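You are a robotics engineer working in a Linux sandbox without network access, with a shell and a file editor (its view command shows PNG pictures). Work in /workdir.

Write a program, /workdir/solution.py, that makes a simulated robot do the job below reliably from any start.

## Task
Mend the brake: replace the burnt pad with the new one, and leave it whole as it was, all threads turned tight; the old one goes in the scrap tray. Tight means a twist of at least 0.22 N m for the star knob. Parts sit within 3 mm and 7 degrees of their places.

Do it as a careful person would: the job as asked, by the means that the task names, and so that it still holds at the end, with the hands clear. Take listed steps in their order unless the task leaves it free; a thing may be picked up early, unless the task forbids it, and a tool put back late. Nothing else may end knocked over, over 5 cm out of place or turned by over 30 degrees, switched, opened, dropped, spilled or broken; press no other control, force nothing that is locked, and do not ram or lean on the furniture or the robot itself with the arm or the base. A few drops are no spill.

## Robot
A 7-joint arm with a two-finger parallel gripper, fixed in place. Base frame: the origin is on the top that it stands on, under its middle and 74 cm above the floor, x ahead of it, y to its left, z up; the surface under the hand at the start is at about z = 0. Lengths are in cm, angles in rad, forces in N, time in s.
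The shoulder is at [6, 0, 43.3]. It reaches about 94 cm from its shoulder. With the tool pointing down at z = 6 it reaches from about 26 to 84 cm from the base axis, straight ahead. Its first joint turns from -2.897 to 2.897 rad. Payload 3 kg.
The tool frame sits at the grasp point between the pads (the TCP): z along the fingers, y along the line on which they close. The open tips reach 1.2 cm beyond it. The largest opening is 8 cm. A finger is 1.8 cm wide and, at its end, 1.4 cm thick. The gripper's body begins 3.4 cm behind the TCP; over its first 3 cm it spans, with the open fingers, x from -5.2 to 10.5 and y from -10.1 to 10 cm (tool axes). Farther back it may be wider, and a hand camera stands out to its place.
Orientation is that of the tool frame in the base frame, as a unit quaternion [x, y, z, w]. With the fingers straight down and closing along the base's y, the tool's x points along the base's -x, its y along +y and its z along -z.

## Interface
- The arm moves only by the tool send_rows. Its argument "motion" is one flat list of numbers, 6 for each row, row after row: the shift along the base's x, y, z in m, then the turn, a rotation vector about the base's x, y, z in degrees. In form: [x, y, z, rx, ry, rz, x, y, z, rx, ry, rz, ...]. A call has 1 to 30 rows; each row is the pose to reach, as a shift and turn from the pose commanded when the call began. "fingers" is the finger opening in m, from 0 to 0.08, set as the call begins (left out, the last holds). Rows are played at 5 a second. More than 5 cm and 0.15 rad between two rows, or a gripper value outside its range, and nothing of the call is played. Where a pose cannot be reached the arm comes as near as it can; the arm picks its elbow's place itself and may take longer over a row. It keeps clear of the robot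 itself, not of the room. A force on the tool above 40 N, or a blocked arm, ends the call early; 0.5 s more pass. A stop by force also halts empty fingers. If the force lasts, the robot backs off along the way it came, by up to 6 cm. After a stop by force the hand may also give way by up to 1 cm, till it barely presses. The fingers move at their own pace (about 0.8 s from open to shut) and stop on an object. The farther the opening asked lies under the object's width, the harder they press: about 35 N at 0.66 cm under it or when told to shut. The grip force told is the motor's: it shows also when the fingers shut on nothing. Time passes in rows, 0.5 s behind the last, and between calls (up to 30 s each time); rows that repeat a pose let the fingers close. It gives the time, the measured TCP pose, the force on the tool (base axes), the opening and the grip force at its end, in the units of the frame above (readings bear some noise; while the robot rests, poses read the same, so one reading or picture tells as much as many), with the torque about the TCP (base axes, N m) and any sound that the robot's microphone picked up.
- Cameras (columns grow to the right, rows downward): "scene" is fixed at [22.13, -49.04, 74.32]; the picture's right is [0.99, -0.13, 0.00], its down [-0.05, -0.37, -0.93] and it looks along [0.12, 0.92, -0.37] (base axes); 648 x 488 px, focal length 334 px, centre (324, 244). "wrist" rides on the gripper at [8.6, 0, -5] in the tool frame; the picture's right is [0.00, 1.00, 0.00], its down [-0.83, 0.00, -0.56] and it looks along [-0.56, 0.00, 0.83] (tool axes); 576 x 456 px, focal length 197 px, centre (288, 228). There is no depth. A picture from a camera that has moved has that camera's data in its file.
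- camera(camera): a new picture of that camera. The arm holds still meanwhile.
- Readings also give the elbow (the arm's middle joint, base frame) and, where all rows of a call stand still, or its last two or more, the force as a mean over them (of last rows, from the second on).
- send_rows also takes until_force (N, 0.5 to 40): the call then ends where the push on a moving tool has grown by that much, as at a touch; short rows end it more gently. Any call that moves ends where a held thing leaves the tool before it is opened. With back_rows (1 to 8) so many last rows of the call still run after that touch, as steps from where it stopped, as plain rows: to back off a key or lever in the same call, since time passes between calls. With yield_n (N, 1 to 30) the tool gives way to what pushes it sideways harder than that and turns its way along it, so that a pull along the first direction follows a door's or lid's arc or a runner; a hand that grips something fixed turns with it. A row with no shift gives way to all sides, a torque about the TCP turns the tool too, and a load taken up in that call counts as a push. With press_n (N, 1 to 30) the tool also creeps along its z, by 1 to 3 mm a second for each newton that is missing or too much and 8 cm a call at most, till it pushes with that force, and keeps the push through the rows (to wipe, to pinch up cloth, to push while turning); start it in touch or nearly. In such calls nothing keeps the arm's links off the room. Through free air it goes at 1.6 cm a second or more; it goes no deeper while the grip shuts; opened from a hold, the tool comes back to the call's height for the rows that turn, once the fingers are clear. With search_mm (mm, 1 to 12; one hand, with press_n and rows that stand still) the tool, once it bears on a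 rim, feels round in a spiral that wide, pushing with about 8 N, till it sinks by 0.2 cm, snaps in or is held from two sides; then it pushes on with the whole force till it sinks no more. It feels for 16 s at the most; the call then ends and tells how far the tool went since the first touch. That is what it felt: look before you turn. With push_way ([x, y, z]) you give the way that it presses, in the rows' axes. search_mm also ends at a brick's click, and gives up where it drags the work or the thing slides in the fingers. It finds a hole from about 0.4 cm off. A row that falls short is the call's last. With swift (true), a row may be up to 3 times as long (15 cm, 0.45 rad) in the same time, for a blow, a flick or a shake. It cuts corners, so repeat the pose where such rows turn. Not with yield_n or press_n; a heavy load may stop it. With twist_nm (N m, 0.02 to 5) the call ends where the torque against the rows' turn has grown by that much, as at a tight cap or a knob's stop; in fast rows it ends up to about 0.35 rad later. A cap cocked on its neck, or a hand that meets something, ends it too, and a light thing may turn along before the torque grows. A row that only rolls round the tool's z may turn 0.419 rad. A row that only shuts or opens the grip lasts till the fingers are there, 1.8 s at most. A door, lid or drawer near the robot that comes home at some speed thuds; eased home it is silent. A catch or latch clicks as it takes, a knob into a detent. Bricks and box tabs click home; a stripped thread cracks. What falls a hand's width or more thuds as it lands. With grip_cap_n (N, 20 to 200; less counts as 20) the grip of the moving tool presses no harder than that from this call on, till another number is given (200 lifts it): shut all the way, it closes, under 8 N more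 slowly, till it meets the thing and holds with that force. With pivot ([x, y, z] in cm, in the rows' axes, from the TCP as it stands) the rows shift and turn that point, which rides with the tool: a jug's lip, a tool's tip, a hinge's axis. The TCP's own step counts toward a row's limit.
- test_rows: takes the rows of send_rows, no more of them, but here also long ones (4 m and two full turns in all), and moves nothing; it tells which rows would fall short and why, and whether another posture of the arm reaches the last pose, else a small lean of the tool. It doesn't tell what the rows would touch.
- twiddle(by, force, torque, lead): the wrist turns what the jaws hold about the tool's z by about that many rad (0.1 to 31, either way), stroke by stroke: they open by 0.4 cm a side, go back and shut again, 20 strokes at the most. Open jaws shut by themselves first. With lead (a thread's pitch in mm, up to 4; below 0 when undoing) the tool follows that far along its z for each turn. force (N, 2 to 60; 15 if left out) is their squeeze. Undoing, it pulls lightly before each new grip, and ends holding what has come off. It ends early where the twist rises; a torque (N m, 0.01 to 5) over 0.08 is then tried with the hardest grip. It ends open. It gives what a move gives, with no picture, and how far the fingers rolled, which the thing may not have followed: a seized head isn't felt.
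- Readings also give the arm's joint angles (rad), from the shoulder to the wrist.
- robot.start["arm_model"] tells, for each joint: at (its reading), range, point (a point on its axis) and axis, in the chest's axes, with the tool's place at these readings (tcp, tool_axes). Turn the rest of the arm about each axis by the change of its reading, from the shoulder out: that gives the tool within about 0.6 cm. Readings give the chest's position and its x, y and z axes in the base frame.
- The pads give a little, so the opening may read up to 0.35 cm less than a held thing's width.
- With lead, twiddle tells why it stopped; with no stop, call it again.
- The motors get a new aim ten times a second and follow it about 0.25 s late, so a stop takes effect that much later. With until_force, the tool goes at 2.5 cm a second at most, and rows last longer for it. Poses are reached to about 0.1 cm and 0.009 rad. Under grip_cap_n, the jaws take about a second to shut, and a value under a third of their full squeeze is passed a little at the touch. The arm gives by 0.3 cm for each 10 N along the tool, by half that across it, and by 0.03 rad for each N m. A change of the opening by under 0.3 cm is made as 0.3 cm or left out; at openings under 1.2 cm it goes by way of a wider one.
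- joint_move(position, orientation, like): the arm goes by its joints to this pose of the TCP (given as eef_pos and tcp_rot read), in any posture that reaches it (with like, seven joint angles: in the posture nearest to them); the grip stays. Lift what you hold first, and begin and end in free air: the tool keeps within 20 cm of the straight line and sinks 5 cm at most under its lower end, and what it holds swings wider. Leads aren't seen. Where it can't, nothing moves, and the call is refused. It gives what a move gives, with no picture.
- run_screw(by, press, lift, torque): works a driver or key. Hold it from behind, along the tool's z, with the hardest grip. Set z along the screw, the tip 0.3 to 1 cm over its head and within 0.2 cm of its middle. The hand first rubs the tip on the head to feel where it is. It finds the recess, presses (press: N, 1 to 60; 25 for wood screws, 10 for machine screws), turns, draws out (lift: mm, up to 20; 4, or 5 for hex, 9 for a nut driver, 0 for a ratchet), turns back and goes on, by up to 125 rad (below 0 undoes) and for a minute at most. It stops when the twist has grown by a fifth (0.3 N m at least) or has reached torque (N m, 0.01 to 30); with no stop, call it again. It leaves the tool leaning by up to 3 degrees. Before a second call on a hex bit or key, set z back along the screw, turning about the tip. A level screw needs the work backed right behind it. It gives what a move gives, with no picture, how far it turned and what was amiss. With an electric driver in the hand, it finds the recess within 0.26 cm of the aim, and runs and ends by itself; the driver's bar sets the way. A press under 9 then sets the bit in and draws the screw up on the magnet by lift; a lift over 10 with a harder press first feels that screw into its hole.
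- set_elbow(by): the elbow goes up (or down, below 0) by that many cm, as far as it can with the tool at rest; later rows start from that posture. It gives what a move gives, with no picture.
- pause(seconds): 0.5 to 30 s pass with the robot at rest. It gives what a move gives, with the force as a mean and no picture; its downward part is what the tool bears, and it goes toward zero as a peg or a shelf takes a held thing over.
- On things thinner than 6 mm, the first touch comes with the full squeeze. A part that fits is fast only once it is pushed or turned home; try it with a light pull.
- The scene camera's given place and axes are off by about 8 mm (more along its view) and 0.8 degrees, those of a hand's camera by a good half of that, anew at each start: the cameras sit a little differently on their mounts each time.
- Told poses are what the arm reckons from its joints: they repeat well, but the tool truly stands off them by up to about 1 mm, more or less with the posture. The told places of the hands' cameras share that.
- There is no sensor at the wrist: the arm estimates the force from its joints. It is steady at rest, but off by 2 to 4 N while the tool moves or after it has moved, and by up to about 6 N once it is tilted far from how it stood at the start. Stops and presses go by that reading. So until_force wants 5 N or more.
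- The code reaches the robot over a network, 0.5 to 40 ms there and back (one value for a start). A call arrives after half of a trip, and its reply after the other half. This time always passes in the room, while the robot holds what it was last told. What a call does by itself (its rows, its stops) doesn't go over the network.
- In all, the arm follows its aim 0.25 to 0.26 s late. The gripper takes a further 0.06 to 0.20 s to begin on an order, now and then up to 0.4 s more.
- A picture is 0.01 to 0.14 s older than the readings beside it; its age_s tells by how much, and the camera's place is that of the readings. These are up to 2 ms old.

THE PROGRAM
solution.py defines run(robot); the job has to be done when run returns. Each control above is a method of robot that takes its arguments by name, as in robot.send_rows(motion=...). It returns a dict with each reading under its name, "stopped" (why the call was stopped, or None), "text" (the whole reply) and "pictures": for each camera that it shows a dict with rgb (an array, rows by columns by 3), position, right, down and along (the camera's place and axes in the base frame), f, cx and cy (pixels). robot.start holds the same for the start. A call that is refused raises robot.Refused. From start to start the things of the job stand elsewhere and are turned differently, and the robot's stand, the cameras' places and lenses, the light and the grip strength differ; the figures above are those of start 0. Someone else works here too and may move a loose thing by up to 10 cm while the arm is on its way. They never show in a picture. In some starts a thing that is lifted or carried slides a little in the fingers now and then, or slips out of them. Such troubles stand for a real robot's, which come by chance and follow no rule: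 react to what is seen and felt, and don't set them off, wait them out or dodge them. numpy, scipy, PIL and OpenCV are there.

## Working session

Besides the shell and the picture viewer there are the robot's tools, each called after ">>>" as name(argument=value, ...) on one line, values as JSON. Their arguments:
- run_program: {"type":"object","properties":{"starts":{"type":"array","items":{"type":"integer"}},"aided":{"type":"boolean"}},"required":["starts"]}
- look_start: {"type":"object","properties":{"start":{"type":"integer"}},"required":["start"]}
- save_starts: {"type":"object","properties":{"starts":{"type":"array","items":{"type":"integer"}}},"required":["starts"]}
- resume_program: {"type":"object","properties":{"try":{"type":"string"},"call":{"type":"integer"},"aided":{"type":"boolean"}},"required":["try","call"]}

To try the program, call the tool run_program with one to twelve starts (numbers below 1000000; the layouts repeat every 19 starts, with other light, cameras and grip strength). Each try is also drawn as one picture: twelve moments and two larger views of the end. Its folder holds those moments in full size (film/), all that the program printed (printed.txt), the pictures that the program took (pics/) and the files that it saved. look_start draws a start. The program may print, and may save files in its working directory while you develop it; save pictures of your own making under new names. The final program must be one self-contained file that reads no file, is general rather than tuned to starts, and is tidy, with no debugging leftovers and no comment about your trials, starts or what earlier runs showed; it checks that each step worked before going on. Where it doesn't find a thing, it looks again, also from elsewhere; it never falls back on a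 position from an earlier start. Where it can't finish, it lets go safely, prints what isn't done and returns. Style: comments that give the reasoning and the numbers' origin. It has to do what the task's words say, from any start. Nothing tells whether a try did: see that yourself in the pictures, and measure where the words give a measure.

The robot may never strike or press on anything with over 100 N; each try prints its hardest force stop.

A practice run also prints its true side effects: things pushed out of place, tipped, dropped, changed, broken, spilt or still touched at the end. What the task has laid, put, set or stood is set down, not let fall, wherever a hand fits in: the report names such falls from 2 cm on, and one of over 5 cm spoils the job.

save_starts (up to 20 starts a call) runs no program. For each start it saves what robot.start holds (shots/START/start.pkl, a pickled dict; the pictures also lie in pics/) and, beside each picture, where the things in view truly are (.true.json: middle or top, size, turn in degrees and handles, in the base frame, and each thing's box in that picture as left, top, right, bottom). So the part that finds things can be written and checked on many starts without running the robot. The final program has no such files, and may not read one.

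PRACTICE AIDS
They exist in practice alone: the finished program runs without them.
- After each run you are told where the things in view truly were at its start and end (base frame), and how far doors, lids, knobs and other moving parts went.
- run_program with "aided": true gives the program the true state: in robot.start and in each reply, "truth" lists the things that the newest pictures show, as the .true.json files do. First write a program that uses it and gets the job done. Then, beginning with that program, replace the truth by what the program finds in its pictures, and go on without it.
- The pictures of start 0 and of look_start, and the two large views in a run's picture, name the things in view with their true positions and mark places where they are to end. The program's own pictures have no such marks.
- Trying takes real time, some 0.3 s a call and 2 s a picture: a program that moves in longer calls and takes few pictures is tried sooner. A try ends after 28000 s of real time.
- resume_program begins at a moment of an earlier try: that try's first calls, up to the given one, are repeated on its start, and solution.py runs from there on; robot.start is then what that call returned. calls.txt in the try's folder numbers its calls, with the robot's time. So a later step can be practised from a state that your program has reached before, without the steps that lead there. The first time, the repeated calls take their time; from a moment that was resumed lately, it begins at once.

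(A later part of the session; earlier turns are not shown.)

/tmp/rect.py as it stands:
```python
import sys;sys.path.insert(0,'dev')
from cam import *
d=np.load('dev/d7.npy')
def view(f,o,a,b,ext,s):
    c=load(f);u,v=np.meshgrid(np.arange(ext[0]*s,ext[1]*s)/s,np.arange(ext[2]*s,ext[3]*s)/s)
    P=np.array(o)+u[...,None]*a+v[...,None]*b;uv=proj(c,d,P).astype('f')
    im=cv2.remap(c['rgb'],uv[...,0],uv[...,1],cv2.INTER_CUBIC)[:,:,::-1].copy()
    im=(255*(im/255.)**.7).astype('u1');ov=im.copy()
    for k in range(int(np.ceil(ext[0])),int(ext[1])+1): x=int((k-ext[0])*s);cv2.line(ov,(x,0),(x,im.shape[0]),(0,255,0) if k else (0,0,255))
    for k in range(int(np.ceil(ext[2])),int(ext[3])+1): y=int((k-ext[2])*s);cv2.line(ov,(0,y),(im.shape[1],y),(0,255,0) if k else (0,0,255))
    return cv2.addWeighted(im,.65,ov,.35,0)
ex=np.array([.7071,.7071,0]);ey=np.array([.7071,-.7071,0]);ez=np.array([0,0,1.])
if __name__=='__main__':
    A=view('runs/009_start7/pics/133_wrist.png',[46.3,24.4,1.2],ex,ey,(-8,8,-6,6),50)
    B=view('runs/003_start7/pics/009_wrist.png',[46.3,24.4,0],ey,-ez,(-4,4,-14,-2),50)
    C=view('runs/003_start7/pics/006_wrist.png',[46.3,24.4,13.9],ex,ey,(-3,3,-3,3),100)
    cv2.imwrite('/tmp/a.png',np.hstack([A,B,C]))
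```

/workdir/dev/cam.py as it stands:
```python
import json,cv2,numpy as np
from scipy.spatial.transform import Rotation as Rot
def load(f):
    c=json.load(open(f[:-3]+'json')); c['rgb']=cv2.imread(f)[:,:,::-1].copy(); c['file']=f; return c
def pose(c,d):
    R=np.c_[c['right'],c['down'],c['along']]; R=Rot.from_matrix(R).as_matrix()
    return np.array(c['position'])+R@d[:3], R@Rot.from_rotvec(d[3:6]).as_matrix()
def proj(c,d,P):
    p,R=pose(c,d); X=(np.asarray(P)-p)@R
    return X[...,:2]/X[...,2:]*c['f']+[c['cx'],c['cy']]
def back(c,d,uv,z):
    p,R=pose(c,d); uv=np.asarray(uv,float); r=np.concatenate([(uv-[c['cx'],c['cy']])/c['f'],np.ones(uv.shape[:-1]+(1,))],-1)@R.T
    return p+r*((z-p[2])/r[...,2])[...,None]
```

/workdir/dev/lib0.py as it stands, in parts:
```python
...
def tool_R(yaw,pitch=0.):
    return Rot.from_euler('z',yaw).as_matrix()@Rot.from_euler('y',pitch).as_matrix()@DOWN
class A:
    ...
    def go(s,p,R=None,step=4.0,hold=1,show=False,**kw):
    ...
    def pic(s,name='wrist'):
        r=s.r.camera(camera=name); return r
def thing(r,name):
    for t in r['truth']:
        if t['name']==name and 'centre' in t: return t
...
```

>>> run_program(starts=[7], aided=true)

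```text
start 7: the program ran to its end; ended at 122 s after 21 calls; force stops 0; side effects: none; picture: runs/017_start7/film.png
truly, at the start (base frame, cm): new pad middle [49.6, 45.4, 0.5], turned 165.0 degrees; brake hub middle [46.3, 24.4, 5.6], turned -135.0 degrees; brass thrust ring middle [46.3, 24.4, 7.7], turned -135.0 degrees; yellow spring middle [46.3, 24.4, 9.8], turned -135.0 degrees; star knob middle [46.3, 24.4, 12.6], turned -135.0 degrees; burnt pad middle [46.3, 24.4, 3.4], turned -135.0 degrees; scrap tray top [30.4, 2.1, 0.3], turned 45.0 degrees; scrap tray middle [30.4, 2.1, 1.5], turned -135.0 degrees
truly, at the end (base frame, cm): new pad middle [49.6, 45.4, 0.5], turned 165.0 degrees; brake hub middle [46.3, 24.4, 5.6], turned -135.0 degrees; brass thrust ring middle [46.3, 24.4, 7.7], turned -135.0 degrees; yellow spring middle [46.3, 24.4, 9.8], turned -135.0 degrees; star knob middle [46.3, 24.4, 12.6], turned -160.0 degrees; burnt pad middle [46.3, 24.4, 3.4], turned -135.0 degrees; scrap tray top [30.4, 2.1, 0.3], turned 45.0 degrees; scrap tray middle [30.4, 2.1, 1.5], turned -135.0 degrees; leaflet middle [81.8, 21.8, 13.3], turned -148.0 degrees
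go [46.3 24.4 25. ] -> [46.25, 24.4, 24.93] [1.1, -1.8, 1.3] 8.02 
go [46.3 24.4 13.4] -> [46.32, 24.41, 13.37] [-0.1, -1.6, 2.3] 6.5 
0.1 -137.0 [46.3, 24.4, 12.6] 0.017 2 the twist at the wrist rose to the torque asked for []
0.15 -149.0 [46.3, 24.4, 12.6] 0.14 2 the twist at the wrist rose to the torque asked for []
0.2 -149.0 [46.3, 24.4, 12.6] 0.0 2 the twist at the wrist rose to the torque asked for []
0.25 -152.0 [46.3, 24.4, 12.6] 0.0 2 the twist at the wrist rose to the torque asked for []
0.3 -157.0 [46.3, 24.4, 12.6] 0.0 2 the twist at the wrist rose to the torque asked for []
0.35 -158.0 [46.3, 24.4, 12.6] 0.0 2 the twist at the wrist rose to the torque asked for []
0.4 -159.0 [46.3, 24.4, 12.6] 0.017 2 the twist at the wrist rose to the torque asked for []
0.45 -160.0 [46.3, 24.4, 12.6] 0.017 2 the twist at the wrist rose to the torque asked for []
0.5 -160.0 [46.3, 24.4, 12.6] 0.017 2 the twist at the wrist rose to the torque asked for []
```

View /tmp/a.png

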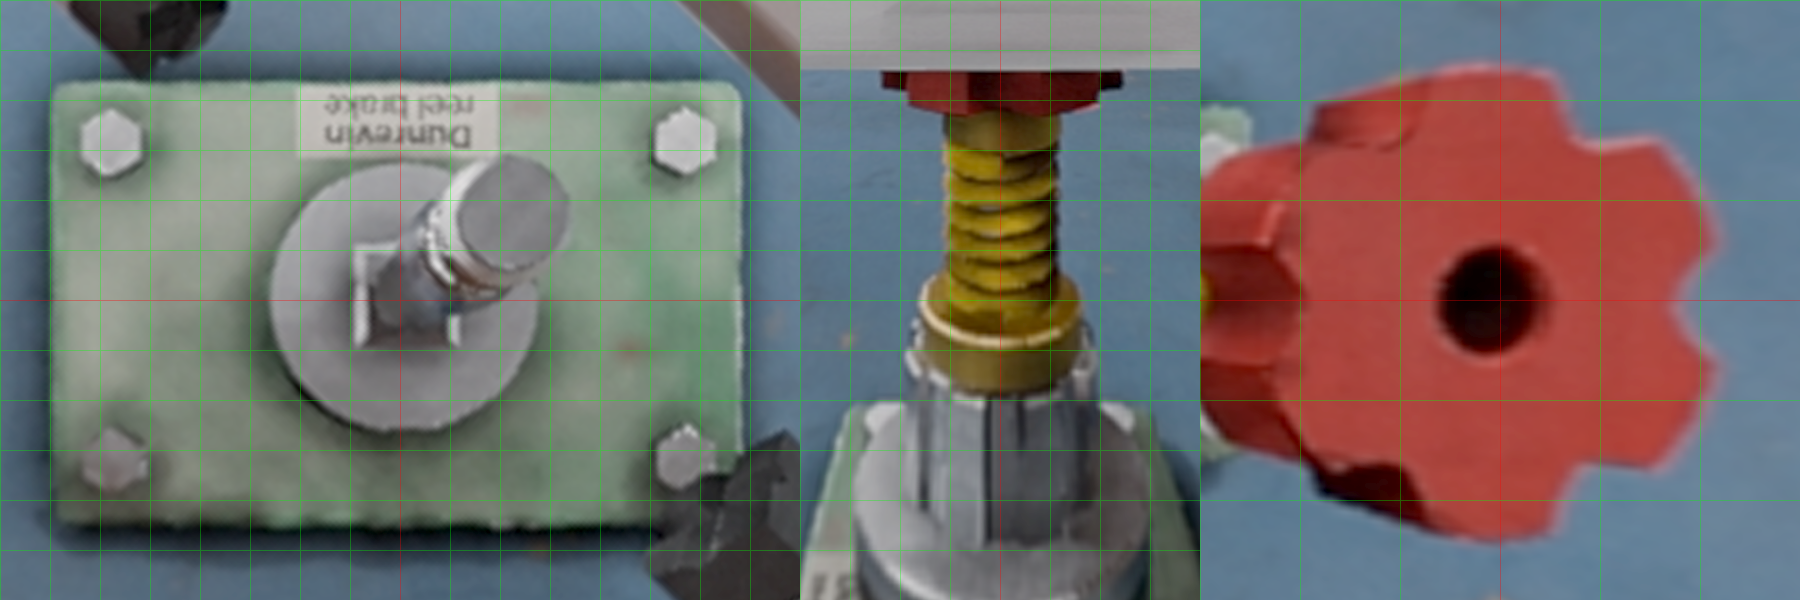

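```bash
cd /workdir; cat > /tmp/r2.py <<'E'
import sys;sys.path.insert(0,'/tmp');sys.path.insert(0,'dev')
import rect;from rect import *
X=np.array([1.,0,0]);Y=np.array([0,1.,0])
def side(f,o,ext,s):
    c=load(f);a=np.array(o[:2])-c['position'][:2];a/=np.linalg.norm(a);return view(f,o,np.array([a[1],-a[0],0]),-ez,ext,s)
r='runs/010_start7/pics/'
L=[view(r+'160_wrist.png',[46.3,24.4,14.87],ex,ey,(-3.2,3.2,-3.2,3.2),62.5),
view(r+'182_wrist.png',[46.3,24.4,17.3],ex,ey,(-3.2,3.2,-3.2,3.2),62.5),
view(r+'204_wrist.png',[46.3,24.4,14.9],ex,ey,(-2,2,-2,2),100),
view('runs/009_start7/pics/133_wrist.png',[46.3,24.4,12.7],ex,ey,(-1,1,-1,1),200)]
L2=[view('runs/009_start7/pics/133_wrist.png',[46.3,24.4,3.0],ex,ey,(-3.2,3.2,-3.2,3.2),62.5),
view('runs/009_start7/pics/139_wrist.png',[46.3,24.4,0],-X,-ez,(-3.2,3.2,-6,.4),62.5),
view('runs/003_start7/pics/012_wrist.png',[46.3,24.4,0],ey,-ez,(-4,4,-8,0),50),
side(r+'241_wrist.png',[46.3,24.4,0],(-3.2,3.2,-16,-9.6),62.5)]
L=[cv2.resize(x,(400,400)) for x in L+L2]
cv2.imwrite('/tmp/a.png',np.vstack([np.hstack(L[:4]),np.hstack(L[4:])]))
rect.d[:]=0
L=[cv2.resize(view(f'shots/{s}/pics/000_{c}.png',[0,0,10],-Y/5*5,-X,(-30,30,-30,30),8),(480,480)) for s,c in ((12,'wrist'),(18,'wrist'),(13,'scene'),(3,'scene'))]
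cv2.imwrite('/tmp/b.png',np.hstack(L))
E
sed -i 's/ext\[1\])+1): x/ext[1])+1,1 if s>20 else 5): x/; s/ext\[3\])+1): y/ext[3])+1,1 if s>20 else 5): y/' /tmp/rect.py; python3 /tmp/r2.py
```

```text
(no output)
```

View /tmp/a.png

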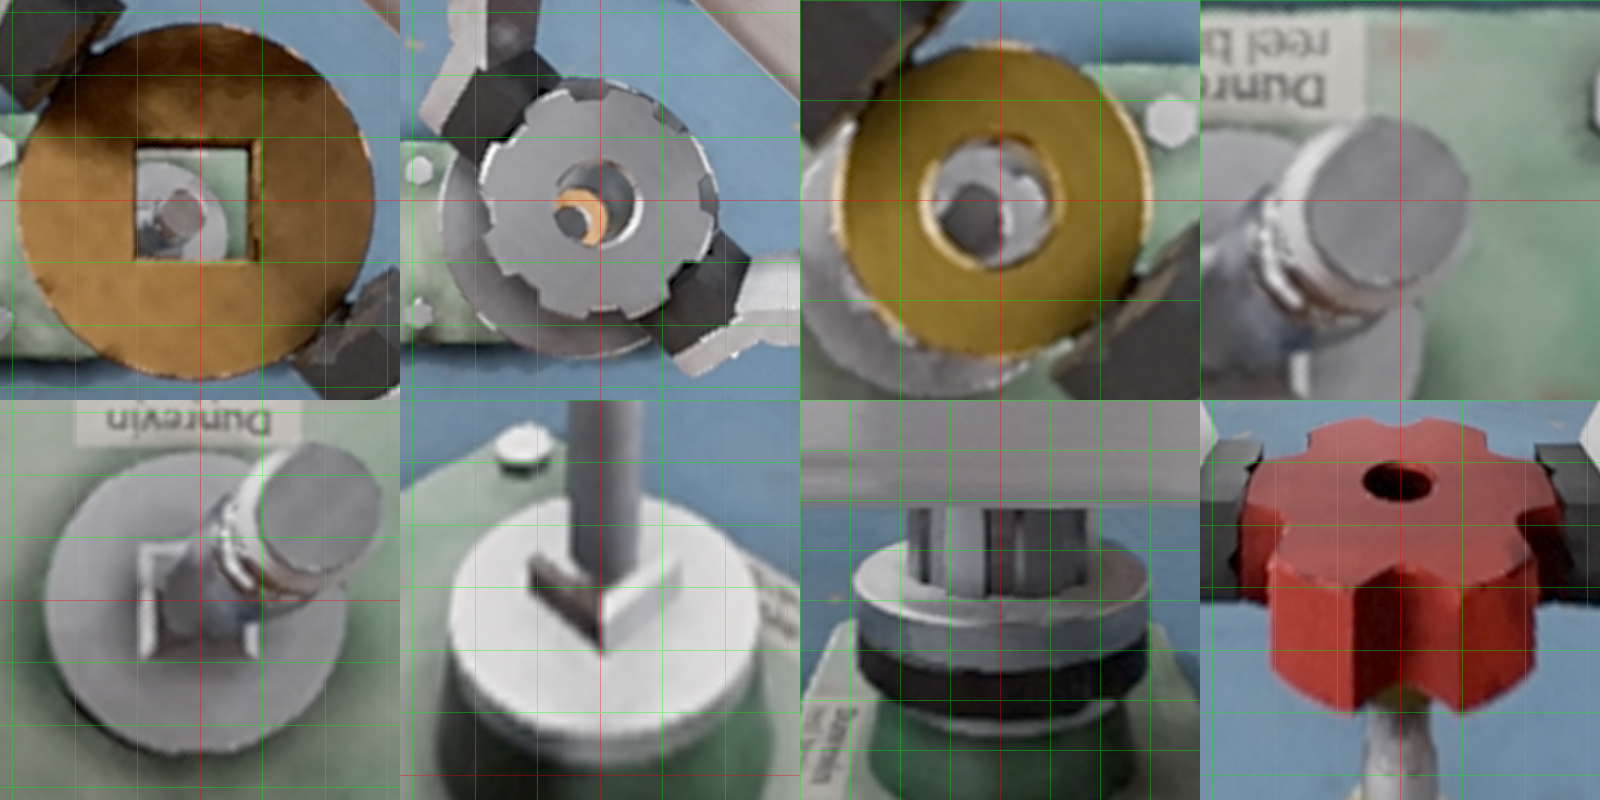

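View /tmp/b.png

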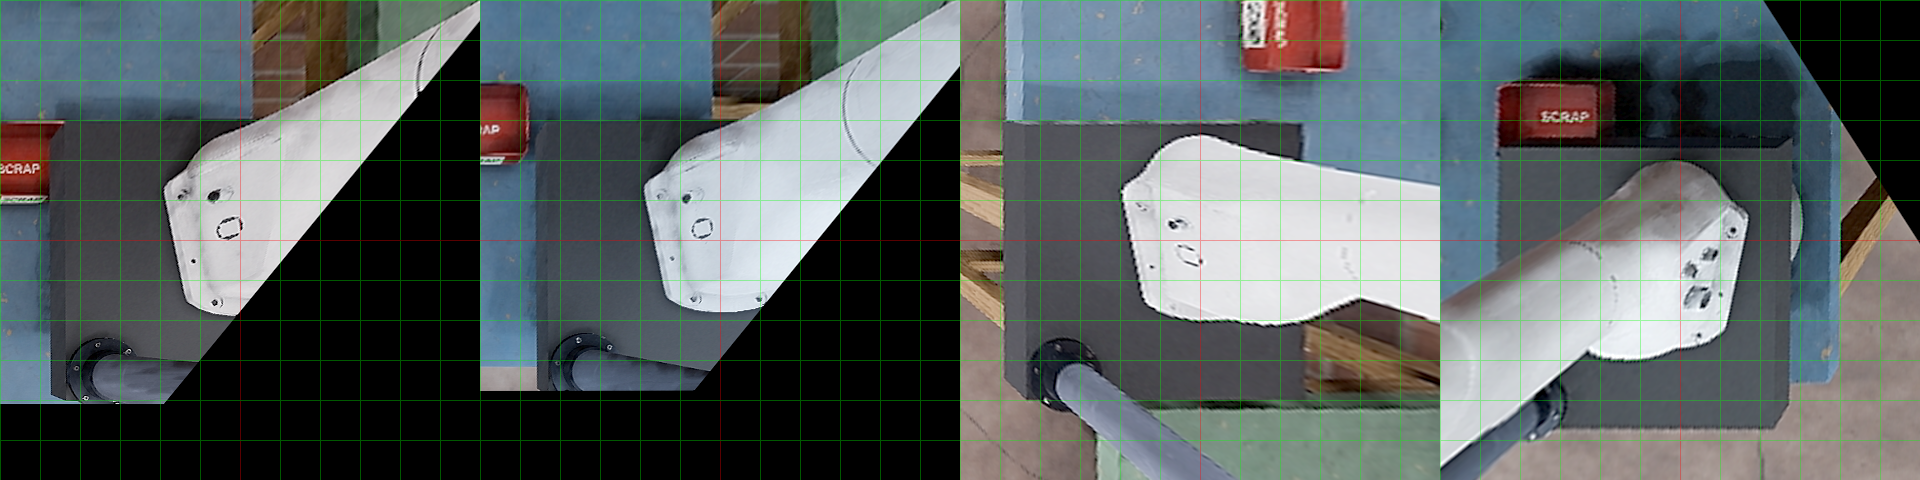

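```bash
cd /workdir; cat > dev/e10.py <<'E'
def run(robot):
    a=A(robot)
    b=np.array(thing(robot.start,'star knob')['centre'])[:2]
    p=a.p.copy(); be=np.arctan2(p[1],p[0]-6); r=min(np.hypot(p[1],p[0]-6),42)
    a.go([6+r*np.cos(be),r*np.sin(be),44],tool_R(be,0)); a.go(a.p,tool_R(be+np.pi,0)) if 0 else None
    a.pic()
    be=np.arctan2(b[1],b[0]-6)
    for rel,pit,z,off in ((-90,30,40,0),(0,0,30,4),(90,30,40,0),(170,0,30,-4),(60,45,29,0)):
        y=be+np.radians(rel)
        a.go([*(b+off*np.array([np.cos(y),np.sin(y)])),z],tool_R(y,np.radians(pit))); print(a.last['joint angles']); r=a.pic()
    print(json.dumps(r['truth']))
    print(robot.test_rows(motion=[0.6,0.6,0,0,0,0]))
    print(robot.test_rows(motion=[0,0,0.01,0,0,0]))
E
cat dev/lib0.py dev/e10.py > solution.py; python3 - <<'E'
import json
for s in range(19,38):
    g=lambda s:{t['name']:t['centre'] for c in('scene','wrist') for t in json.load(open(f'/workdir/shots/{s}/pics/000_{c}.true.json'))['things'] if 'centre' in t}
    a,b=g(s),g(s-19)
    print(s,[(k,a[k],b[k]) for k in a if k in b and a[k]!=b[k]],end=';')
E
```

```text
19 [];20 [('new pad', [33.8, 62.2, 0.5], [33.8, 62.3, 0.5])];21 [];22 [];23 [];24 [];25 [];26 [];27 [];28 [];29 [];30 [];31 [];32 [];33 [];34 [];35 [];36 [];37 [];
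```

>>> run_program(starts=[0,1,2,3,4,5,6,8,9,10,11,12], aided=true)

```text
start 0: the program ran to its end; ended at 18 s after 14 calls; force stops 0; side effects: none; picture: runs/018_start0/film.png
truly, at the start (base frame, cm): new pad middle [28.4, 62.7, 0.5], turned 165.0 degrees; brake hub middle [15.5, 55.0, 5.6], turned -90.0 degrees; brass thrust ring middle [15.5, 55.0, 7.7], turned -90.0 degrees; yellow spring middle [15.5, 55.0, 9.8], turned -90.0 degrees; star knob middle [15.5, 55.0, 12.6], turned -90.0 degrees; burnt pad middle [15.5, 55.0, 3.4], turned -90.0 degrees; scrap tray top [20.0, 28.0, 0.3], turned 90.0 degrees; scrap tray middle [20.0, 28.0, 1.5], turned -90.0 degrees; trial roll middle [59.0, 0.0, 4.9], turned -60.0 degrees
truly, at the end (base frame, cm): new pad middle [28.4, 62.7, 0.5], turned 165.0 degrees; brake hub middle [15.5, 55.0, 5.6], turned -90.0 degrees; yellow spring middle [15.5, 55.0, 9.8], turned -90.0 degrees; star knob middle [15.5, 55.0, 12.6], turned -90.0 degrees; scrap tray top [20.0, 28.0, 0.3], turned 90.0 degrees; scrap tray middle [20.0, 28.0, 1.5], turned -90.0 degrees
14.0, 11.0, 3.0], "yaw": -90.0, "tilt": 0, "foot_top_z": [0.0, 3.0]}]
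{'stopped': None, 'text': 'would fall short: row 1 (row 1: the arm is stretched; short by 64.2 cm and 0.0 rad; no clear posture reaches the last pose from here)', 'would fall short': 'row 1 (row 1: the arm is stretched; short by 64.2 cm and 0.0 rad; no clear posture reaches the last pose from here)', 'truth': [{'name': 'new pad', 'centre': [28.4, 62.7, 0.5], 'size': [5.8, 5.8, 0.9], 'yaw': 165.0, 'tilt': 0, 'foot_top_z': [0.0, 0.9]}, {'name': 'brake hub', 'centre': [15.5, 55.0, 5.6], 'size': [5.8, 5.8, 3.4], 'yaw': -90.0, 'tilt': 0, 'foot_top_z': [3.9, 7.3]}, {'name': 'brass thrust ring', 'centre': [15.5, 55.0, 7.7], 'size': [3.2, 3.2, 0.9], 'yaw': -90.0, 'tilt': 0, 'foot_top_z': [7.3, 8.2]}, {'name': 'yellow spring', 'centre': [15.5, 55.0, 9.8], 'size': [2.4, 2.4, 3.2], 'yaw': -90.0, 'tilt': 0, 'foot_top_z': [8.2, 11.4]}, {'name': 'star knob', 'centre': [15.5, 55.0, 12.6], 'size': [4.8, 4.8, 2.5], 'yaw': -90.0, 'tilt': 0, 'foot_top_z': [11.4, 13.9]}, {'name': 'burnt pad', 'centre': [15.5, 55.0, 3.4], 'size': [5.8, 5.8, 0.9], 'yaw': -90.0, 'tilt': 0, 'foot_top_z': [3.0, 3.9]}, {'name': 'scrap tray', 'top': [20.0, 28.0, 0.3], 'size': [12.8, 9.8], 'yaw': 90.0}, {'name': 'scrap tray', 'centre': [20.0, 28.0, 1.5], 'size': [14.0, 11.0, 3.0], 'yaw': -90.0, 'tilt': 0, 'foot_top_z': [0.0, 3.0]}], 'pictures': {}}
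{'stopped': None, 'text': 'every row is in reach', 'every row is in reach': '', 'truth': [{'name': 'new pad', 'centre': [28.4, 62.7, 0.5], 'size': [5.8, 5.8, 0.9], 'yaw': 165.0, 'tilt': 0, 'foot_top_z': [0.0, 0.9]}, {'name': 'brake hub', 'centre': [15.5, 55.0, 5.6], 'size': [5.8, 5.8, 3.4], 'yaw': -90.0, 'tilt': 0, 'foot_top_z': [3.9, 7.3]}, {'name': 'brass thrust ring', 'centre': [15.5, 55.0, 7.7], 'size': [3.2, 3.2, 0.9], 'yaw': -90.0, 'tilt': 0, 'foot_top_z': [7.3, 8.2]}, {'name': 'yellow spring', 'centre': [15.5, 55.0, 9.8], 'size': [2.4, 2.4, 3.2], 'yaw': -90.0, 'tilt': 0, 'foot_top_z': [8.2, 11.4]}, {'name': 'star knob', 'centre': [15.5, 55.0, 12.6], 'size': [4.8, 4.8, 2.5], 'yaw': -90.0, 'tilt': 0, 'foot_top_z': [11.4, 13.9]}, {'name': 'burnt pad', 'centre': [15.5, 55.0, 3.4], 'size': [5.8, 5.8, 0.9], 'yaw': -90.0, 'tilt': 0, 'foot_top_z': [3.0, 3.9]}, {'name': 'scrap tray', 'top': [20.0, 28.0, 0.3], 'size': [12.8, 9.8], 'yaw': 90.0}, {'name': 'scrap tray', 'centre': [20.0, 28.0, 1.5], 'size': [14.0, 11.0, 3.0], 'yaw': -90.0, 'tilt': 0, 'foot_top_z': [0.0, 3.0]}], 'pictures': {}}

start 1: the program ran to its end; ended at 18 s after 14 calls; force stops 0; side effects: none; picture: runs/018_start1/film.png
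truly, at the start (base frame, cm): new pad middle [33.8, 62.3, 0.5], turned 151.0 degrees; brake hub middle [20.5, 45.0, 5.6], turned -90.0 degrees; brass thrust ring middle [20.5, 45.0, 7.7], turned -90.0 degrees; yellow spring middle [20.5, 45.0, 9.8], turned -90.0 degrees; star knob middle [20.5, 45.0, 12.6], turned -90.0 degrees; burnt pad middle [20.5, 45.0, 3.4], turned -90.0 degrees; scrap tray top [25.0, 18.0, 0.3], turned 90.0 degrees; scrap tray middle [25.0, 18.0, 1.5], turned -90.0 degrees
truly, at the end (base frame, cm): new pad middle [33.8, 62.3, 0.5], turned 151.0 degrees; brake hub middle [20.5, 45.0, 5.6], turned -90.0 degrees; brass thrust ring middle [20.5, 45.0, 7.7], turned -90.0 degrees; yellow spring middle [20.5, 45.0, 9.8], turned -90.0 degrees; star knob middle [20.5, 45.0, 12.6], turned -90.0 degrees; burnt pad middle [20.5, 45.0, 3.4], turned -90.0 degrees; scrap tray top [25.0, 18.0, 0.3], turned 90.0 degrees; scrap tray middle [25.0, 18.0, 1.5], turned -90.0 degrees
14.0, 11.0, 3.0], "yaw": -90.0, "tilt": 0, "foot_top_z": [0.0, 3.0]}]
{'stopped': None, 'text': 'would fall short: row 1 (row 1: the arm is stretched; short by 56.2 cm and 0.0 rad; no clear posture reaches the last pose from here)', 'would fall short': 'row 1 (row 1: the arm is stretched; short by 56.2 cm and 0.0 rad; no clear posture reaches the last pose from here)', 'truth': [{'name': 'new pad', 'centre': [33.8, 62.3, 0.5], 'size': [5.8, 5.8, 0.9], 'yaw': 151.0, 'tilt': 0, 'foot_top_z': [0.0, 0.9]}, {'name': 'brake hub', 'centre': [20.5, 45.0, 5.6], 'size': [5.8, 5.8, 3.4], 'yaw': -90.0, 'tilt': 0, 'foot_top_z': [3.9, 7.3]}, {'name': 'brass thrust ring', 'centre': [20.5, 45.0, 7.7], 'size': [3.2, 3.2, 0.9], 'yaw': -90.0, 'tilt': 0, 'foot_top_z': [7.3, 8.2]}, {'name': 'yellow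 spring', 'centre': [20.5, 45.0, 9.8], 'size': [2.4, 2.4, 3.2], 'yaw': -90.0, 'tilt': 0, 'foot_top_z': [8.2, 11.4]}, {'name': 'star knob', 'centre': [20.5, 45.0, 12.6], 'size': [4.8, 4.8, 2.5], 'yaw': -90.0, 'tilt': 0, 'foot_top_z': [11.4, 13.9]}, {'name': 'burnt pad', 'centre': [20.5, 45.0, 3.4], 'size': [5.8, 5.8, 0.9], 'yaw': -90.0, 'tilt': 0, 'foot_top_z': [3.0, 3.9]}, {'name': 'scrap tray', 'top': [25.0, 18.0, 0.3], 'size': [12.8, 9.8], 'yaw': 90.0}, {'name': 'scrap tray', 'centre': [25.0, 18.0, 1.5], 'size': [14.0, 11.0, 3.0], 'yaw': -90.0, 'tilt': 0, 'foot_top_z': [0.0, 3.0]}], 'pictures': {}}
{'stopped': None, 'text': 'every row is in reach', 'every row is in reach': '', 'truth': [{'name': 'new pad', 'centre': [33.8, 62.3, 0.5], 'size': [5.8, 5.8, 0.9], 'yaw': 151.0, 'tilt': 0, 'foot_top_z': [0.0, 0.9]}, {'name': 'brake hub', 'centre': [20.5, 45.0, 5.6], 'size': [5.8, 5.8, 3.4], 'yaw': -90.0, 'tilt': 0, 'foot_top_z': [3.9, 7.3]}, {'name': 'brass thrust ring', 'centre': [20.5, 45.0, 7.7], 'size': [3.2, 3.2, 0.9], 'yaw': -90.0, 'tilt': 0, 'foot_top_z': [7.3, 8.2]}, {'name': 'yellow spring', 'centre': [20.5, 45.0, 9.8], 'size': [2.4, 2.4, 3.2], 'yaw': -90.0, 'tilt': 0, 'foot_top_z': [8.2, 11.4]}, {'name': 'star knob', 'centre': [20.5, 45.0, 12.6], 'size': [4.8, 4.8, 2.5], 'yaw': -90.0, 'tilt': 0, 'foot_top_z': [11.4, 13.9]}, {'name': 'burnt pad', 'centre': [20.5, 45.0, 3.4], 'size': [5.8, 5.8, 0.9], 'yaw': -90.0, 'tilt': 0, 'foot_top_z': [3.0, 3.9]}, {'name': 'scrap tray', 'top': [25.0, 18.0, 0.3], 'size': [12.8, 9.8], 'yaw': 90.0}, {'name': 'scrap tray', 'centre': [25.0, 18.0, 1.5], 'size': [14.0, 11.0, 3.0], 'yaw': -90.0, 'tilt': 0, 'foot_top_z': [0.0, 3.0]}], 'pictures': {}}

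start 2: the program ran to its end; ended at 19 s after 14 calls; force stops 0; side effects: none; picture: runs/018_start2/film.png
truly, at the start (base frame, cm): new pad middle [18.9, 65.8, 0.5], turned -72.0 degrees; brake hub middle [20.5, 50.0, 5.6], turned -90.0 degrees; brass thrust ring middle [20.5, 50.0, 7.7], turned -90.0 degrees; yellow spring middle [20.5, 50.0, 9.8], turned -90.0 degrees; star knob middle [20.5, 50.0, 12.6], turned -90.0 degrees; burnt pad middle [20.5, 50.0, 3.4], turned -90.0 degrees; scrap tray top [25.0, 23.0, 0.3], turned 90.0 degrees
truly, at the end (base frame, cm): new pad middle [18.9, 65.8, 0.5], turned -72.0 degrees; brake hub middle [20.5, 50.0, 5.6], turned -90.0 degrees; yellow spring middle [20.5, 50.0, 9.8], turned -90.0 degrees; star knob middle [20.5, 50.0, 12.6], turned -90.0 degrees; burnt pad middle [20.5, 50.0, 3.4], turned -90.0 degrees; scrap tray top [25.0, 23.0, 0.3], turned 90.0 degrees; scrap tray middle [25.0, 23.0, 1.5], turned -90.0 degrees
"name": "burnt pad", "centre": [20.5, 50.0, 3.4], "size": [5.8, 5.8, 0.9], "yaw": -90.0, "tilt": 0, "foot_top_z": [3.0, 3.9]}, {"name": "scrap tray", "top": [25.0, 23.0, 0.3], "size": [12.8, 9.8], "yaw": 90.0}, {"name": "scrap tray", "centre": [25.0, 23.0, 1.5], "size": [14.0, 11.0, 3.0], "yaw": -90.0, "tilt": 0, "foot_top_z": [0.0, 3.0]}]
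{'stopped': None, 'text': 'would fall short: row 1 (row 1: the arm is stretched; short by 61.3 cm and 0.0 rad; no clear posture reaches the last pose from here)', 'would fall short': 'row 1 (row 1: the arm is stretched; short by 61.3 cm and 0.0 rad; no clear posture reaches the last pose from here)', 'truth': [{'name': 'new pad', 'centre': [18.9, 65.8, 0.5], 'size': [5.8, 5.8, 0.9], 'yaw': -72.0, 'tilt': 0, 'foot_top_z': [0.0, 0.9]}, {'name': 'brake hub', 'centre': [20.5, 50.0, 5.6], 'size': [5.8, 5.8, 3.4], 'yaw': -90.0, 'tilt': 0, 'foot_top_z': [3.9, 7.3]}, {'name': 'yellow spring', 'centre': [20.5, 50.0, 9.8], 'size': [2.4, 2.4, 3.2], 'yaw': -90.0, 'tilt': 0, 'foot_top_z': [8.2, 11.4]}, {'name': 'star knob', 'centre': [20.5, 50.0, 12.6], 'size': [4.8, 4.8, 2.5], 'yaw': -90.0, 'tilt': 0, 'foot_top_z': [11.4, 13.9]}, {'name': 'burnt pad', 'centre': [20.5, 50.0, 3.4], 'size': [5.8, 5.8, 0.9], 'yaw': -90.0, 'tilt': 0, 'foot_top_z': [3.0, 3.9]}, {'name': 'scrap tray', 'top': [25.0, 23.0, 0.3], 'size': [12.8, 9.8], 'yaw': 90.0}, {'name': 'scrap tray', 'centre': [25.0, 23.0, 1.5], 'size': [14.0, 11.0, 3.0], 'yaw': -90.0, 'tilt': 0, 'foot_top_z': [0.0, 3.0]}], 'pictures': {}}
{'stopped': None, 'text': 'every row is in reach', 'every row is in reach': '', 'truth': [{'name': 'new pad', 'centre': [18.9, 65.8, 0.5], 'size': [5.8, 5.8, 0.9], 'yaw': -72.0, 'tilt': 0, 'foot_top_z': [0.0, 0.9]}, {'name': 'brake hub', 'centre': [20.5, 50.0, 5.6], 'size': [5.8, 5.8, 3.4], 'yaw': -90.0, 'tilt': 0, 'foot_top_z': [3.9, 7.3]}, {'name': 'yellow spring', 'centre': [20.5, 50.0, 9.8], 'size': [2.4, 2.4, 3.2], 'yaw': -90.0, 'tilt': 0, 'foot_top_z': [8.2, 11.4]}, {'name': 'star knob', 'centre': [20.5, 50.0, 12.6], 'size': [4.8, 4.8, 2.5], 'yaw': -90.0, 'tilt': 0, 'foot_top_z': [11.4, 13.9]}, {'name':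 'burnt pad', 'centre': [20.5, 50.0, 3.4], 'size': [5.8, 5.8, 0.9], 'yaw': -90.0, 'tilt': 0, 'foot_top_z': [3.0, 3.9]}, {'name': 'scrap tray', 'top': [25.0, 23.0, 0.3], 'size': [12.8, 9.8], 'yaw': 90.0}, {'name': 'scrap tray', 'centre': [25.0, 23.0, 1.5], 'size': [14.0, 11.0, 3.0], 'yaw': -90.0, 'tilt': 0, 'foot_top_z': [0.0, 3.0]}], 'pictures': {}}

start 3: the program ran to its end; ended at 17 s after 14 calls; force stops 0; side effects: none; picture: runs/018_start3/film.png
truly, at the start (base frame, cm): new pad middle [27.9, 44.3, 0.5], turned 109.0 degrees; brake hub middle [10.5, 50.0, 5.6], turned -90.0 degrees; brass thrust ring middle [10.5, 50.0, 7.7], turned -90.0 degrees; yellow spring middle [10.5, 50.0, 9.8], turned -90.0 degrees; star knob middle [10.5, 50.0, 12.6], turned -90.0 degrees; burnt pad middle [10.5, 50.0, 3.4], turned -90.0 degrees; scrap tray top [15.0, 23.0, 0.3], turned 90.0 degrees; scrap tray middle [15.0, 23.0, 1.5], turned -90.0 degrees
truly, at the end (base frame, cm): new pad middle [27.9, 44.3, 0.5], turned 109.0 degrees; brake hub middle [10.5, 50.0, 5.6], turned -90.0 degrees; brass thrust ring middle [10.5, 50.0, 7.7], turned -90.0 degrees; yellow spring middle [10.5, 50.0, 9.8], turned -90.0 degrees; star knob middle [10.5, 50.0, 12.6], turned -90.0 degrees; burnt pad middle [10.5, 50.0, 3.4], turned -90.0 degrees; scrap tray top [15.0, 23.0, 0.3], turned 90.0 degrees; scrap tray middle [15.0, 23.0, 1.5], turned -90.0 degrees; leaflet middle [29.8, 85.1, 13.3], turned -91.0 degrees
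ow 1: the arm is stretched; short by 55.6 cm and 0.0 rad; no clear posture reaches the last pose from here)', 'truth': [{'name': 'new pad', 'centre': [27.9, 44.3, 0.5], 'size': [5.8, 5.8, 0.9], 'yaw': 109.0, 'tilt': 0, 'foot_top_z': [0.0, 0.9]}, {'name': 'brake hub', 'centre': [10.5, 50.0, 5.6], 'size': [5.8, 5.8, 3.4], 'yaw': -90.0, 'tilt': 0, 'foot_top_z': [3.9, 7.3]}, {'name': 'brass thrust ring', 'centre': [10.5, 50.0, 7.7], 'size': [3.2, 3.2, 0.9], 'yaw': -90.0, 'tilt': 0, 'foot_top_z': [7.3, 8.2]}, {'name': 'yellow spring', 'centre': [10.5, 50.0, 9.8], 'size': [2.4, 2.4, 3.2], 'yaw': -90.0, 'tilt': 0, 'foot_top_z': [8.2, 11.4]}, {'name': 'star knob', 'centre': [10.5, 50.0, 12.6], 'size': [4.8, 4.8, 2.5], 'yaw': -90.0, 'tilt': 0, 'foot_top_z': [11.4, 13.9]}, {'name': 'burnt pad', 'centre': [10.5, 50.0, 3.4], 'size': [5.8, 5.8, 0.9], 'yaw': -90.0, 'tilt': 0, 'foot_top_z': [3.0, 3.9]}, {'name': 'scrap tray', 'top': [15.0, 23.0, 0.3], 'size': [12.8, 9.8], 'yaw': 90.0}, {'name': 'scrap tray', 'centre': [15.0, 23.0, 1.5], 'size': [14.0, 11.0, 3.0], 'yaw': -90.0, 'tilt': 0, 'foot_top_z': [0.0, 3.0]}, {'name': 'leaflet', 'centre': [29.8, 85.1, 13.3], 'size': [42.0, 19.3, 26.5], 'yaw': -91.0, 'tilt': 0, 'foot_top_z': [0.0, 26.5]}], 'pictures': {}}
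{'stopped': None, 'text': 'every row is in reach', 'every row is in reach': '', 'truth': [{'name': 'new pad', 'centre': [27.9, 44.3, 0.5], 'size': [5.8, 5.8, 0.9], 'yaw': 109.0, 'tilt': 0, 'foot_top_z': [0.0, 0.9]}, {'name': 'brake hub', 'centre': [10.5, 50.0, 5.6], 'size': [5.8, 5.8, 3.4], 'yaw': -90.0, 'tilt': 0, 'foot_top_z': [3.9, 7.3]}, {'name': 'brass thrust ring', 'centre': [10.5, 50.0, 7.7], 'size': [3.2, 3.2, 0.9], 'yaw': -90.0, 'tilt': 0, 'foot_top_z': [7.3, 8.2]}, {'name': 'yellow spring', 'centre': [10.5, 50.0, 9.8], 'size': [2.4, 2.4, 3.2], 'yaw': -90.0, 'tilt': 0, 'foot_top_z': [8.2, 11.4]}, {'name': 'star knob', 'centre': [10.5, 50.0, 12.6], 'size': [4.8, 4.8, 2.5], 'yaw': -90.0, 'tilt': 0, 'foot_top_z': [11.4, 13.9]}, {'name': 'burnt pad', 'centre': [10.5, 50.0, 3.4], 'size': [5.8, 5.8, 0.9], 'yaw': -90.0, 'tilt': 0, 'foot_top_z': [3.0, 3.9]}, {'name': 'scrap tray', 'top': [15.0, 23.0, 0.3], 'size': [12.8, 9.8], 'yaw': 90.0}, {'name': 'scrap tray', 'centre': [15.0, 23.0, 1.5], 'size': [14.0, 11.0, 3.0], 'yaw': -90.0, 'tilt': 0, 'foot_top_z': [0.0, 3.0]}, {'name': 'leaflet', 'centre': [29.8, 85.1, 13.3], 'size': [42.0, 19.3, 26.5], 'yaw': -91.0, 'tilt': 0, 'foot_top_z': [0.0, 26.5]}], 'pictures': {}}

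start 4: the program ran to its end; ended at 22 s after 14 calls; force stops 0; side effects: none; picture: runs/018_start4/film.png
truly, at the start (base frame, cm): new pad middle [24.0, 73.7, 0.5], turned -172.0 degrees; brake hub middle [20.5, 55.0, 5.6], turned -90.0 degrees; brass thrust ring middle [20.5, 55.0, 7.7], turned -90.0 degrees; yellow spring middle [20.5, 55.0, 9.8], turned -90.0 degrees; star knob middle [20.5, 55.0, 12.6], turned -90.0 degrees; burnt pad middle [20.5, 55.0, 3.4], turned -90.0 degrees; scrap tray top [25.0, 28.0, 0.3], turned 90.0 degrees
truly, at the end (base frame, cm): new pad middle [24.0, 73.7, 0.5], turned -172.0 degrees; brake hub middle [20.5, 55.0, 5.6], turned -90.0 degrees; yellow spring middle [20.5, 55.0, 9.8], turned -90.0 degrees; star knob middle [20.5, 55.0, 12.6], turned -90.0 degrees; burnt pad middle [20.5, 55.0, 3.4], turned -90.0 degrees; scrap tray top [25.0, 28.0, 0.3], turned 90.0 degrees; scrap tray middle [25.0, 28.0, 1.5], turned -90.0 degrees
ame": "burnt pad", "centre": [20.5, 55.0, 3.4], "size": [5.8, 5.8, 0.9], "yaw": -90.0, "tilt": 0, "foot_top_z": [3.0, 3.9]}, {"name": "scrap tray", "top": [25.0, 28.0, 0.3], "size": [12.8, 9.8], "yaw": 90.0}, {"name": "scrap tray", "centre": [25.0, 28.0, 1.5], "size": [14.0, 11.0, 3.0], "yaw": -90.0, "tilt": 0, "foot_top_z": [0.0, 3.0]}]
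{'stopped': None, 'text': 'would fall short: row 1 (row 1: the arm is stretched; short by 66.6 cm and 0.0 rad; no clear posture reaches the last pose from here)', 'would fall short': 'row 1 (row 1: the arm is stretched; short by 66.6 cm and 0.0 rad; no clear posture reaches the last pose from here)', 'truth': [{'name': 'new pad', 'centre': [24.0, 73.7, 0.5], 'size': [5.8, 5.8, 0.9], 'yaw': -172.0, 'tilt': 0, 'foot_top_z': [0.0, 0.9]}, {'name': 'brake hub', 'centre': [20.5, 55.0, 5.6], 'size': [5.8, 5.8, 3.4], 'yaw': -90.0, 'tilt': 0, 'foot_top_z': [3.9, 7.3]}, {'name': 'yellow spring', 'centre': [20.5, 55.0, 9.8], 'size': [2.4, 2.4, 3.2], 'yaw': -90.0, 'tilt': 0, 'foot_top_z': [8.2, 11.4]}, {'name': 'star knob', 'centre': [20.5, 55.0, 12.6], 'size': [4.8, 4.8, 2.5], 'yaw': -90.0, 'tilt': 0, 'foot_top_z': [11.4, 13.9]}, {'name': 'burnt pad', 'centre': [20.5, 55.0, 3.4], 'size': [5.8, 5.8, 0.9], 'yaw': -90.0, 'tilt': 0, 'foot_top_z': [3.0, 3.9]}, {'name': 'scrap tray', 'top': [25.0, 28.0, 0.3], 'size': [12.8, 9.8], 'yaw': 90.0}, {'name': 'scrap tray', 'centre': [25.0, 28.0, 1.5], 'size': [14.0, 11.0, 3.0], 'yaw': -90.0, 'tilt': 0, 'foot_top_z': [0.0, 3.0]}], 'pictures': {}}
{'stopped': None, 'text': 'every row is in reach', 'every row is in reach': '', 'truth': [{'name': 'new pad', 'centre': [24.0, 73.7, 0.5], 'size': [5.8, 5.8, 0.9], 'yaw': -172.0, 'tilt': 0, 'foot_top_z': [0.0, 0.9]}, {'name': 'brake hub', 'centre': [20.5, 55.0, 5.6], 'size': [5.8, 5.8, 3.4], 'yaw': -90.0, 'tilt': 0, 'foot_top_z': [3.9, 7.3]}, {'name': 'yellow spring', 'centre': [20.5, 55.0, 9.8], 'size': [2.4, 2.4, 3.2], 'yaw': -90.0, 'tilt': 0, 'foot_top_z': [8.2, 11.4]}, {'name': 'star knob', 'centre': [20.5, 55.0, 12.6], 'size': [4.8, 4.8, 2.5], 'yaw': -90.0, 'tilt': 0, 'foot_top_z': [11.4, 13.9]}, {'name':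 'burnt pad', 'centre': [20.5, 55.0, 3.4], 'size': [5.8, 5.8, 0.9], 'yaw': -90.0, 'tilt': 0, 'foot_top_z': [3.0, 3.9]}, {'name': 'scrap tray', 'top': [25.0, 28.0, 0.3], 'size': [12.8, 9.8], 'yaw': 90.0}, {'name': 'scrap tray', 'centre': [25.0, 28.0, 1.5], 'size': [14.0, 11.0, 3.0], 'yaw': -90.0, 'tilt': 0, 'foot_top_z': [0.0, 3.0]}], 'pictures': {}}

start 5: the program ran to its end; ended at 18 s after 14 calls; force stops 0; side effects: none; picture: runs/018_start5/film.png
truly, at the start (base frame, cm): new pad middle [22.9, 65.1, 0.5], turned 147.0 degrees; brake hub middle [20.5, 50.0, 5.6], turned -90.0 degrees; brass thrust ring middle [20.5, 50.0, 7.7], turned -90.0 degrees; yellow spring middle [20.5, 50.0, 9.8], turned -90.0 degrees; star knob middle [20.5, 50.0, 12.6], turned -90.0 degrees; burnt pad middle [20.5, 50.0, 3.4], turned -90.0 degrees; scrap tray top [25.0, 23.0, 0.3], turned 90.0 degrees; scrap tray middle [25.0, 23.0, 1.5], turned -90.0 degrees
truly, at the end (base frame, cm): new pad middle [22.9, 65.1, 0.5], turned 147.0 degrees; brake hub middle [20.5, 50.0, 5.6], turned -90.0 degrees; star knob middle [20.5, 50.0, 12.6], turned -90.0 degrees; scrap tray top [25.0, 23.0, 0.3], turned 90.0 degrees; scrap tray middle [25.0, 23.0, 1.5], turned -90.0 degrees; leaflet middle [54.1, 68.6, 13.3], turned -75.0 degrees
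ame": "brake hub", "centre": [20.5, 50.0, 5.6], "size": [5.8, 5.8, 3.4], "yaw": -90.0, "tilt": 0, "foot_top_z": [3.9, 7.3]}, {"name": "star knob", "centre": [20.5, 50.0, 12.6], "size": [4.8, 4.8, 2.5], "yaw": -90.0, "tilt": 0, "foot_top_z": [11.4, 13.9]}, {"name": "scrap tray", "top": [25.0, 23.0, 0.3], "size": [12.8, 9.8], "yaw": 90.0}, {"name": "scrap tray", "centre": [25.0, 23.0, 1.5], "size": [14.0, 11.0, 3.0], "yaw": -90.0, "tilt": 0, "foot_top_z": [0.0, 3.0]}, {"name": "leaflet", "centre": [54.1, 68.6, 13.3], "size": [42.0, 19.3, 26.5], "yaw": -75.0, "tilt": 0, "foot_top_z": [0.0, 26.5]}]
{'stopped': None, 'text': 'would fall short: row 1 (row 1: the arm is stretched; short by 61.2 cm and 0.0 rad; no clear posture reaches the last pose from here)', 'would fall short': 'row 1 (row 1: the arm is stretched; short by 61.2 cm and 0.0 rad; no clear posture reaches the last pose from here)', 'truth': [{'name': 'new pad', 'centre': [22.9, 65.1, 0.5], 'size': [5.8, 5.8, 0.9], 'yaw': 147.0, 'tilt': 0, 'foot_top_z': [0.0, 0.9]}, {'name': 'brake hub', 'centre': [20.5, 50.0, 5.6], 'size': [5.8, 5.8, 3.4], 'yaw': -90.0, 'tilt': 0, 'foot_top_z': [3.9, 7.3]}, {'name': 'star knob', 'centre': [20.5, 50.0, 12.6], 'size': [4.8, 4.8, 2.5], 'yaw': -90.0, 'tilt': 0, 'foot_top_z': [11.4, 13.9]}, {'name': 'scrap tray', 'top': [25.0, 23.0, 0.3], 'size': [12.8, 9.8], 'yaw': 90.0}, {'name': 'scrap tray', 'centre': [25.0, 23.0, 1.5], 'size': [14.0, 11.0, 3.0], 'yaw': -90.0, 'tilt': 0, 'foot_top_z': [0.0, 3.0]}, {'name': 'leaflet', 'centre': [54.1, 68.6, 13.3], 'size': [42.0, 19.3, 26.5], 'yaw': -75.0, 'tilt': 0, 'foot_top_z': [0.0, 26.5]}], 'pictures': {}}
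{'stopped': None, 'text': 'every row is in reach', 'every row is in reach': '', 'truth': [{'name': 'new pad', 'centre': [22.9, 65.1, 0.5], 'size': [5.8, 5.8, 0.9], 'yaw': 147.0, 'tilt': 0, 'foot_top_z': [0.0, 0.9]}, {'name': 'brake hub', 'centre': [20.5, 50.0, 5.6], 'size': [5.8, 5.8, 3.4], 'yaw': -90.0, 'tilt': 0, 'foot_top_z': [3.9, 7.3]}, {'name': 'star knob', 'centre': [20.5, 50.0, 12.6], 'size': [4.8, 4.8, 2.5], 'yaw': -90.0, 'tilt': 0, 'foot_top_z': [11.4, 13.9]}, {'name': 'scrap tray', 'top': [25.0, 23.0, 0.3], 'size': [12.8, 9.8], 'yaw': 90.0}, {'name': 'scrap tray', 'centre': [25.0, 23.0, 1.5], 'size': [14.0, 11.0, 3.0], 'yaw': -90.0, 'tilt': 0, 'foot_top_z': [0.0, 3.0]}, {'name': 'leaflet', 'centre': [54.1, 68.6, 13.3], 'size': [42.0, 19.3, 26.5], 'yaw': -75.0, 'tilt': 0, 'foot_top_z': [0.0, 26.5]}], 'pictures': {}}

start 6: the program ran to its end; ended at 19 s after 14 calls; force stops 0; side effects: none; picture: runs/018_start6/film.png
truly, at the start (base frame, cm): new pad middle [27.1, -46.0, 0.5], turned -83.0 degrees; brake hub middle [31.5, -39.2, 5.6], turned 135.0 degrees; brass thrust ring middle [31.5, -39.2, 7.7], turned 135.0 degrees; yellow spring middle [31.5, -39.2, 9.8], turned 135.0 degrees; star knob middle [31.5, -39.2, 12.6], turned 135.0 degrees; burnt pad middle [31.5, -39.2, 3.4], turned 135.0 degrees; scrap tray top [9.2, -23.3, 0.3], turned -45.0 degrees; scrap tray middle [9.2, -23.3, 1.5], turned 135.0 degrees; leaflet middle [17.4, -75.0, 13.3], turned 137.0 degrees
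truly, at the end (base frame, cm): new pad middle [27.1, -46.0, 0.5], turned -83.0 degrees; brake hub middle [31.5, -39.2, 5.6], turned 135.0 degrees; brass thrust ring middle [31.5, -39.2, 7.7], turned 135.0 degrees; yellow spring middle [31.5, -39.2, 9.8], turned 135.0 degrees; star knob middle [31.5, -39.2, 12.6], turned 135.0 degrees; burnt pad middle [31.5, -39.2, 3.4], turned 135.0 degrees; scrap tray top [9.2, -23.3, 0.3], turned -45.0 degrees; scrap tray middle [9.2, -23.3, 1.5], turned 135.0 degrees; leaflet middle [17.4, -75.0, 13.3], turned 137.0 degrees
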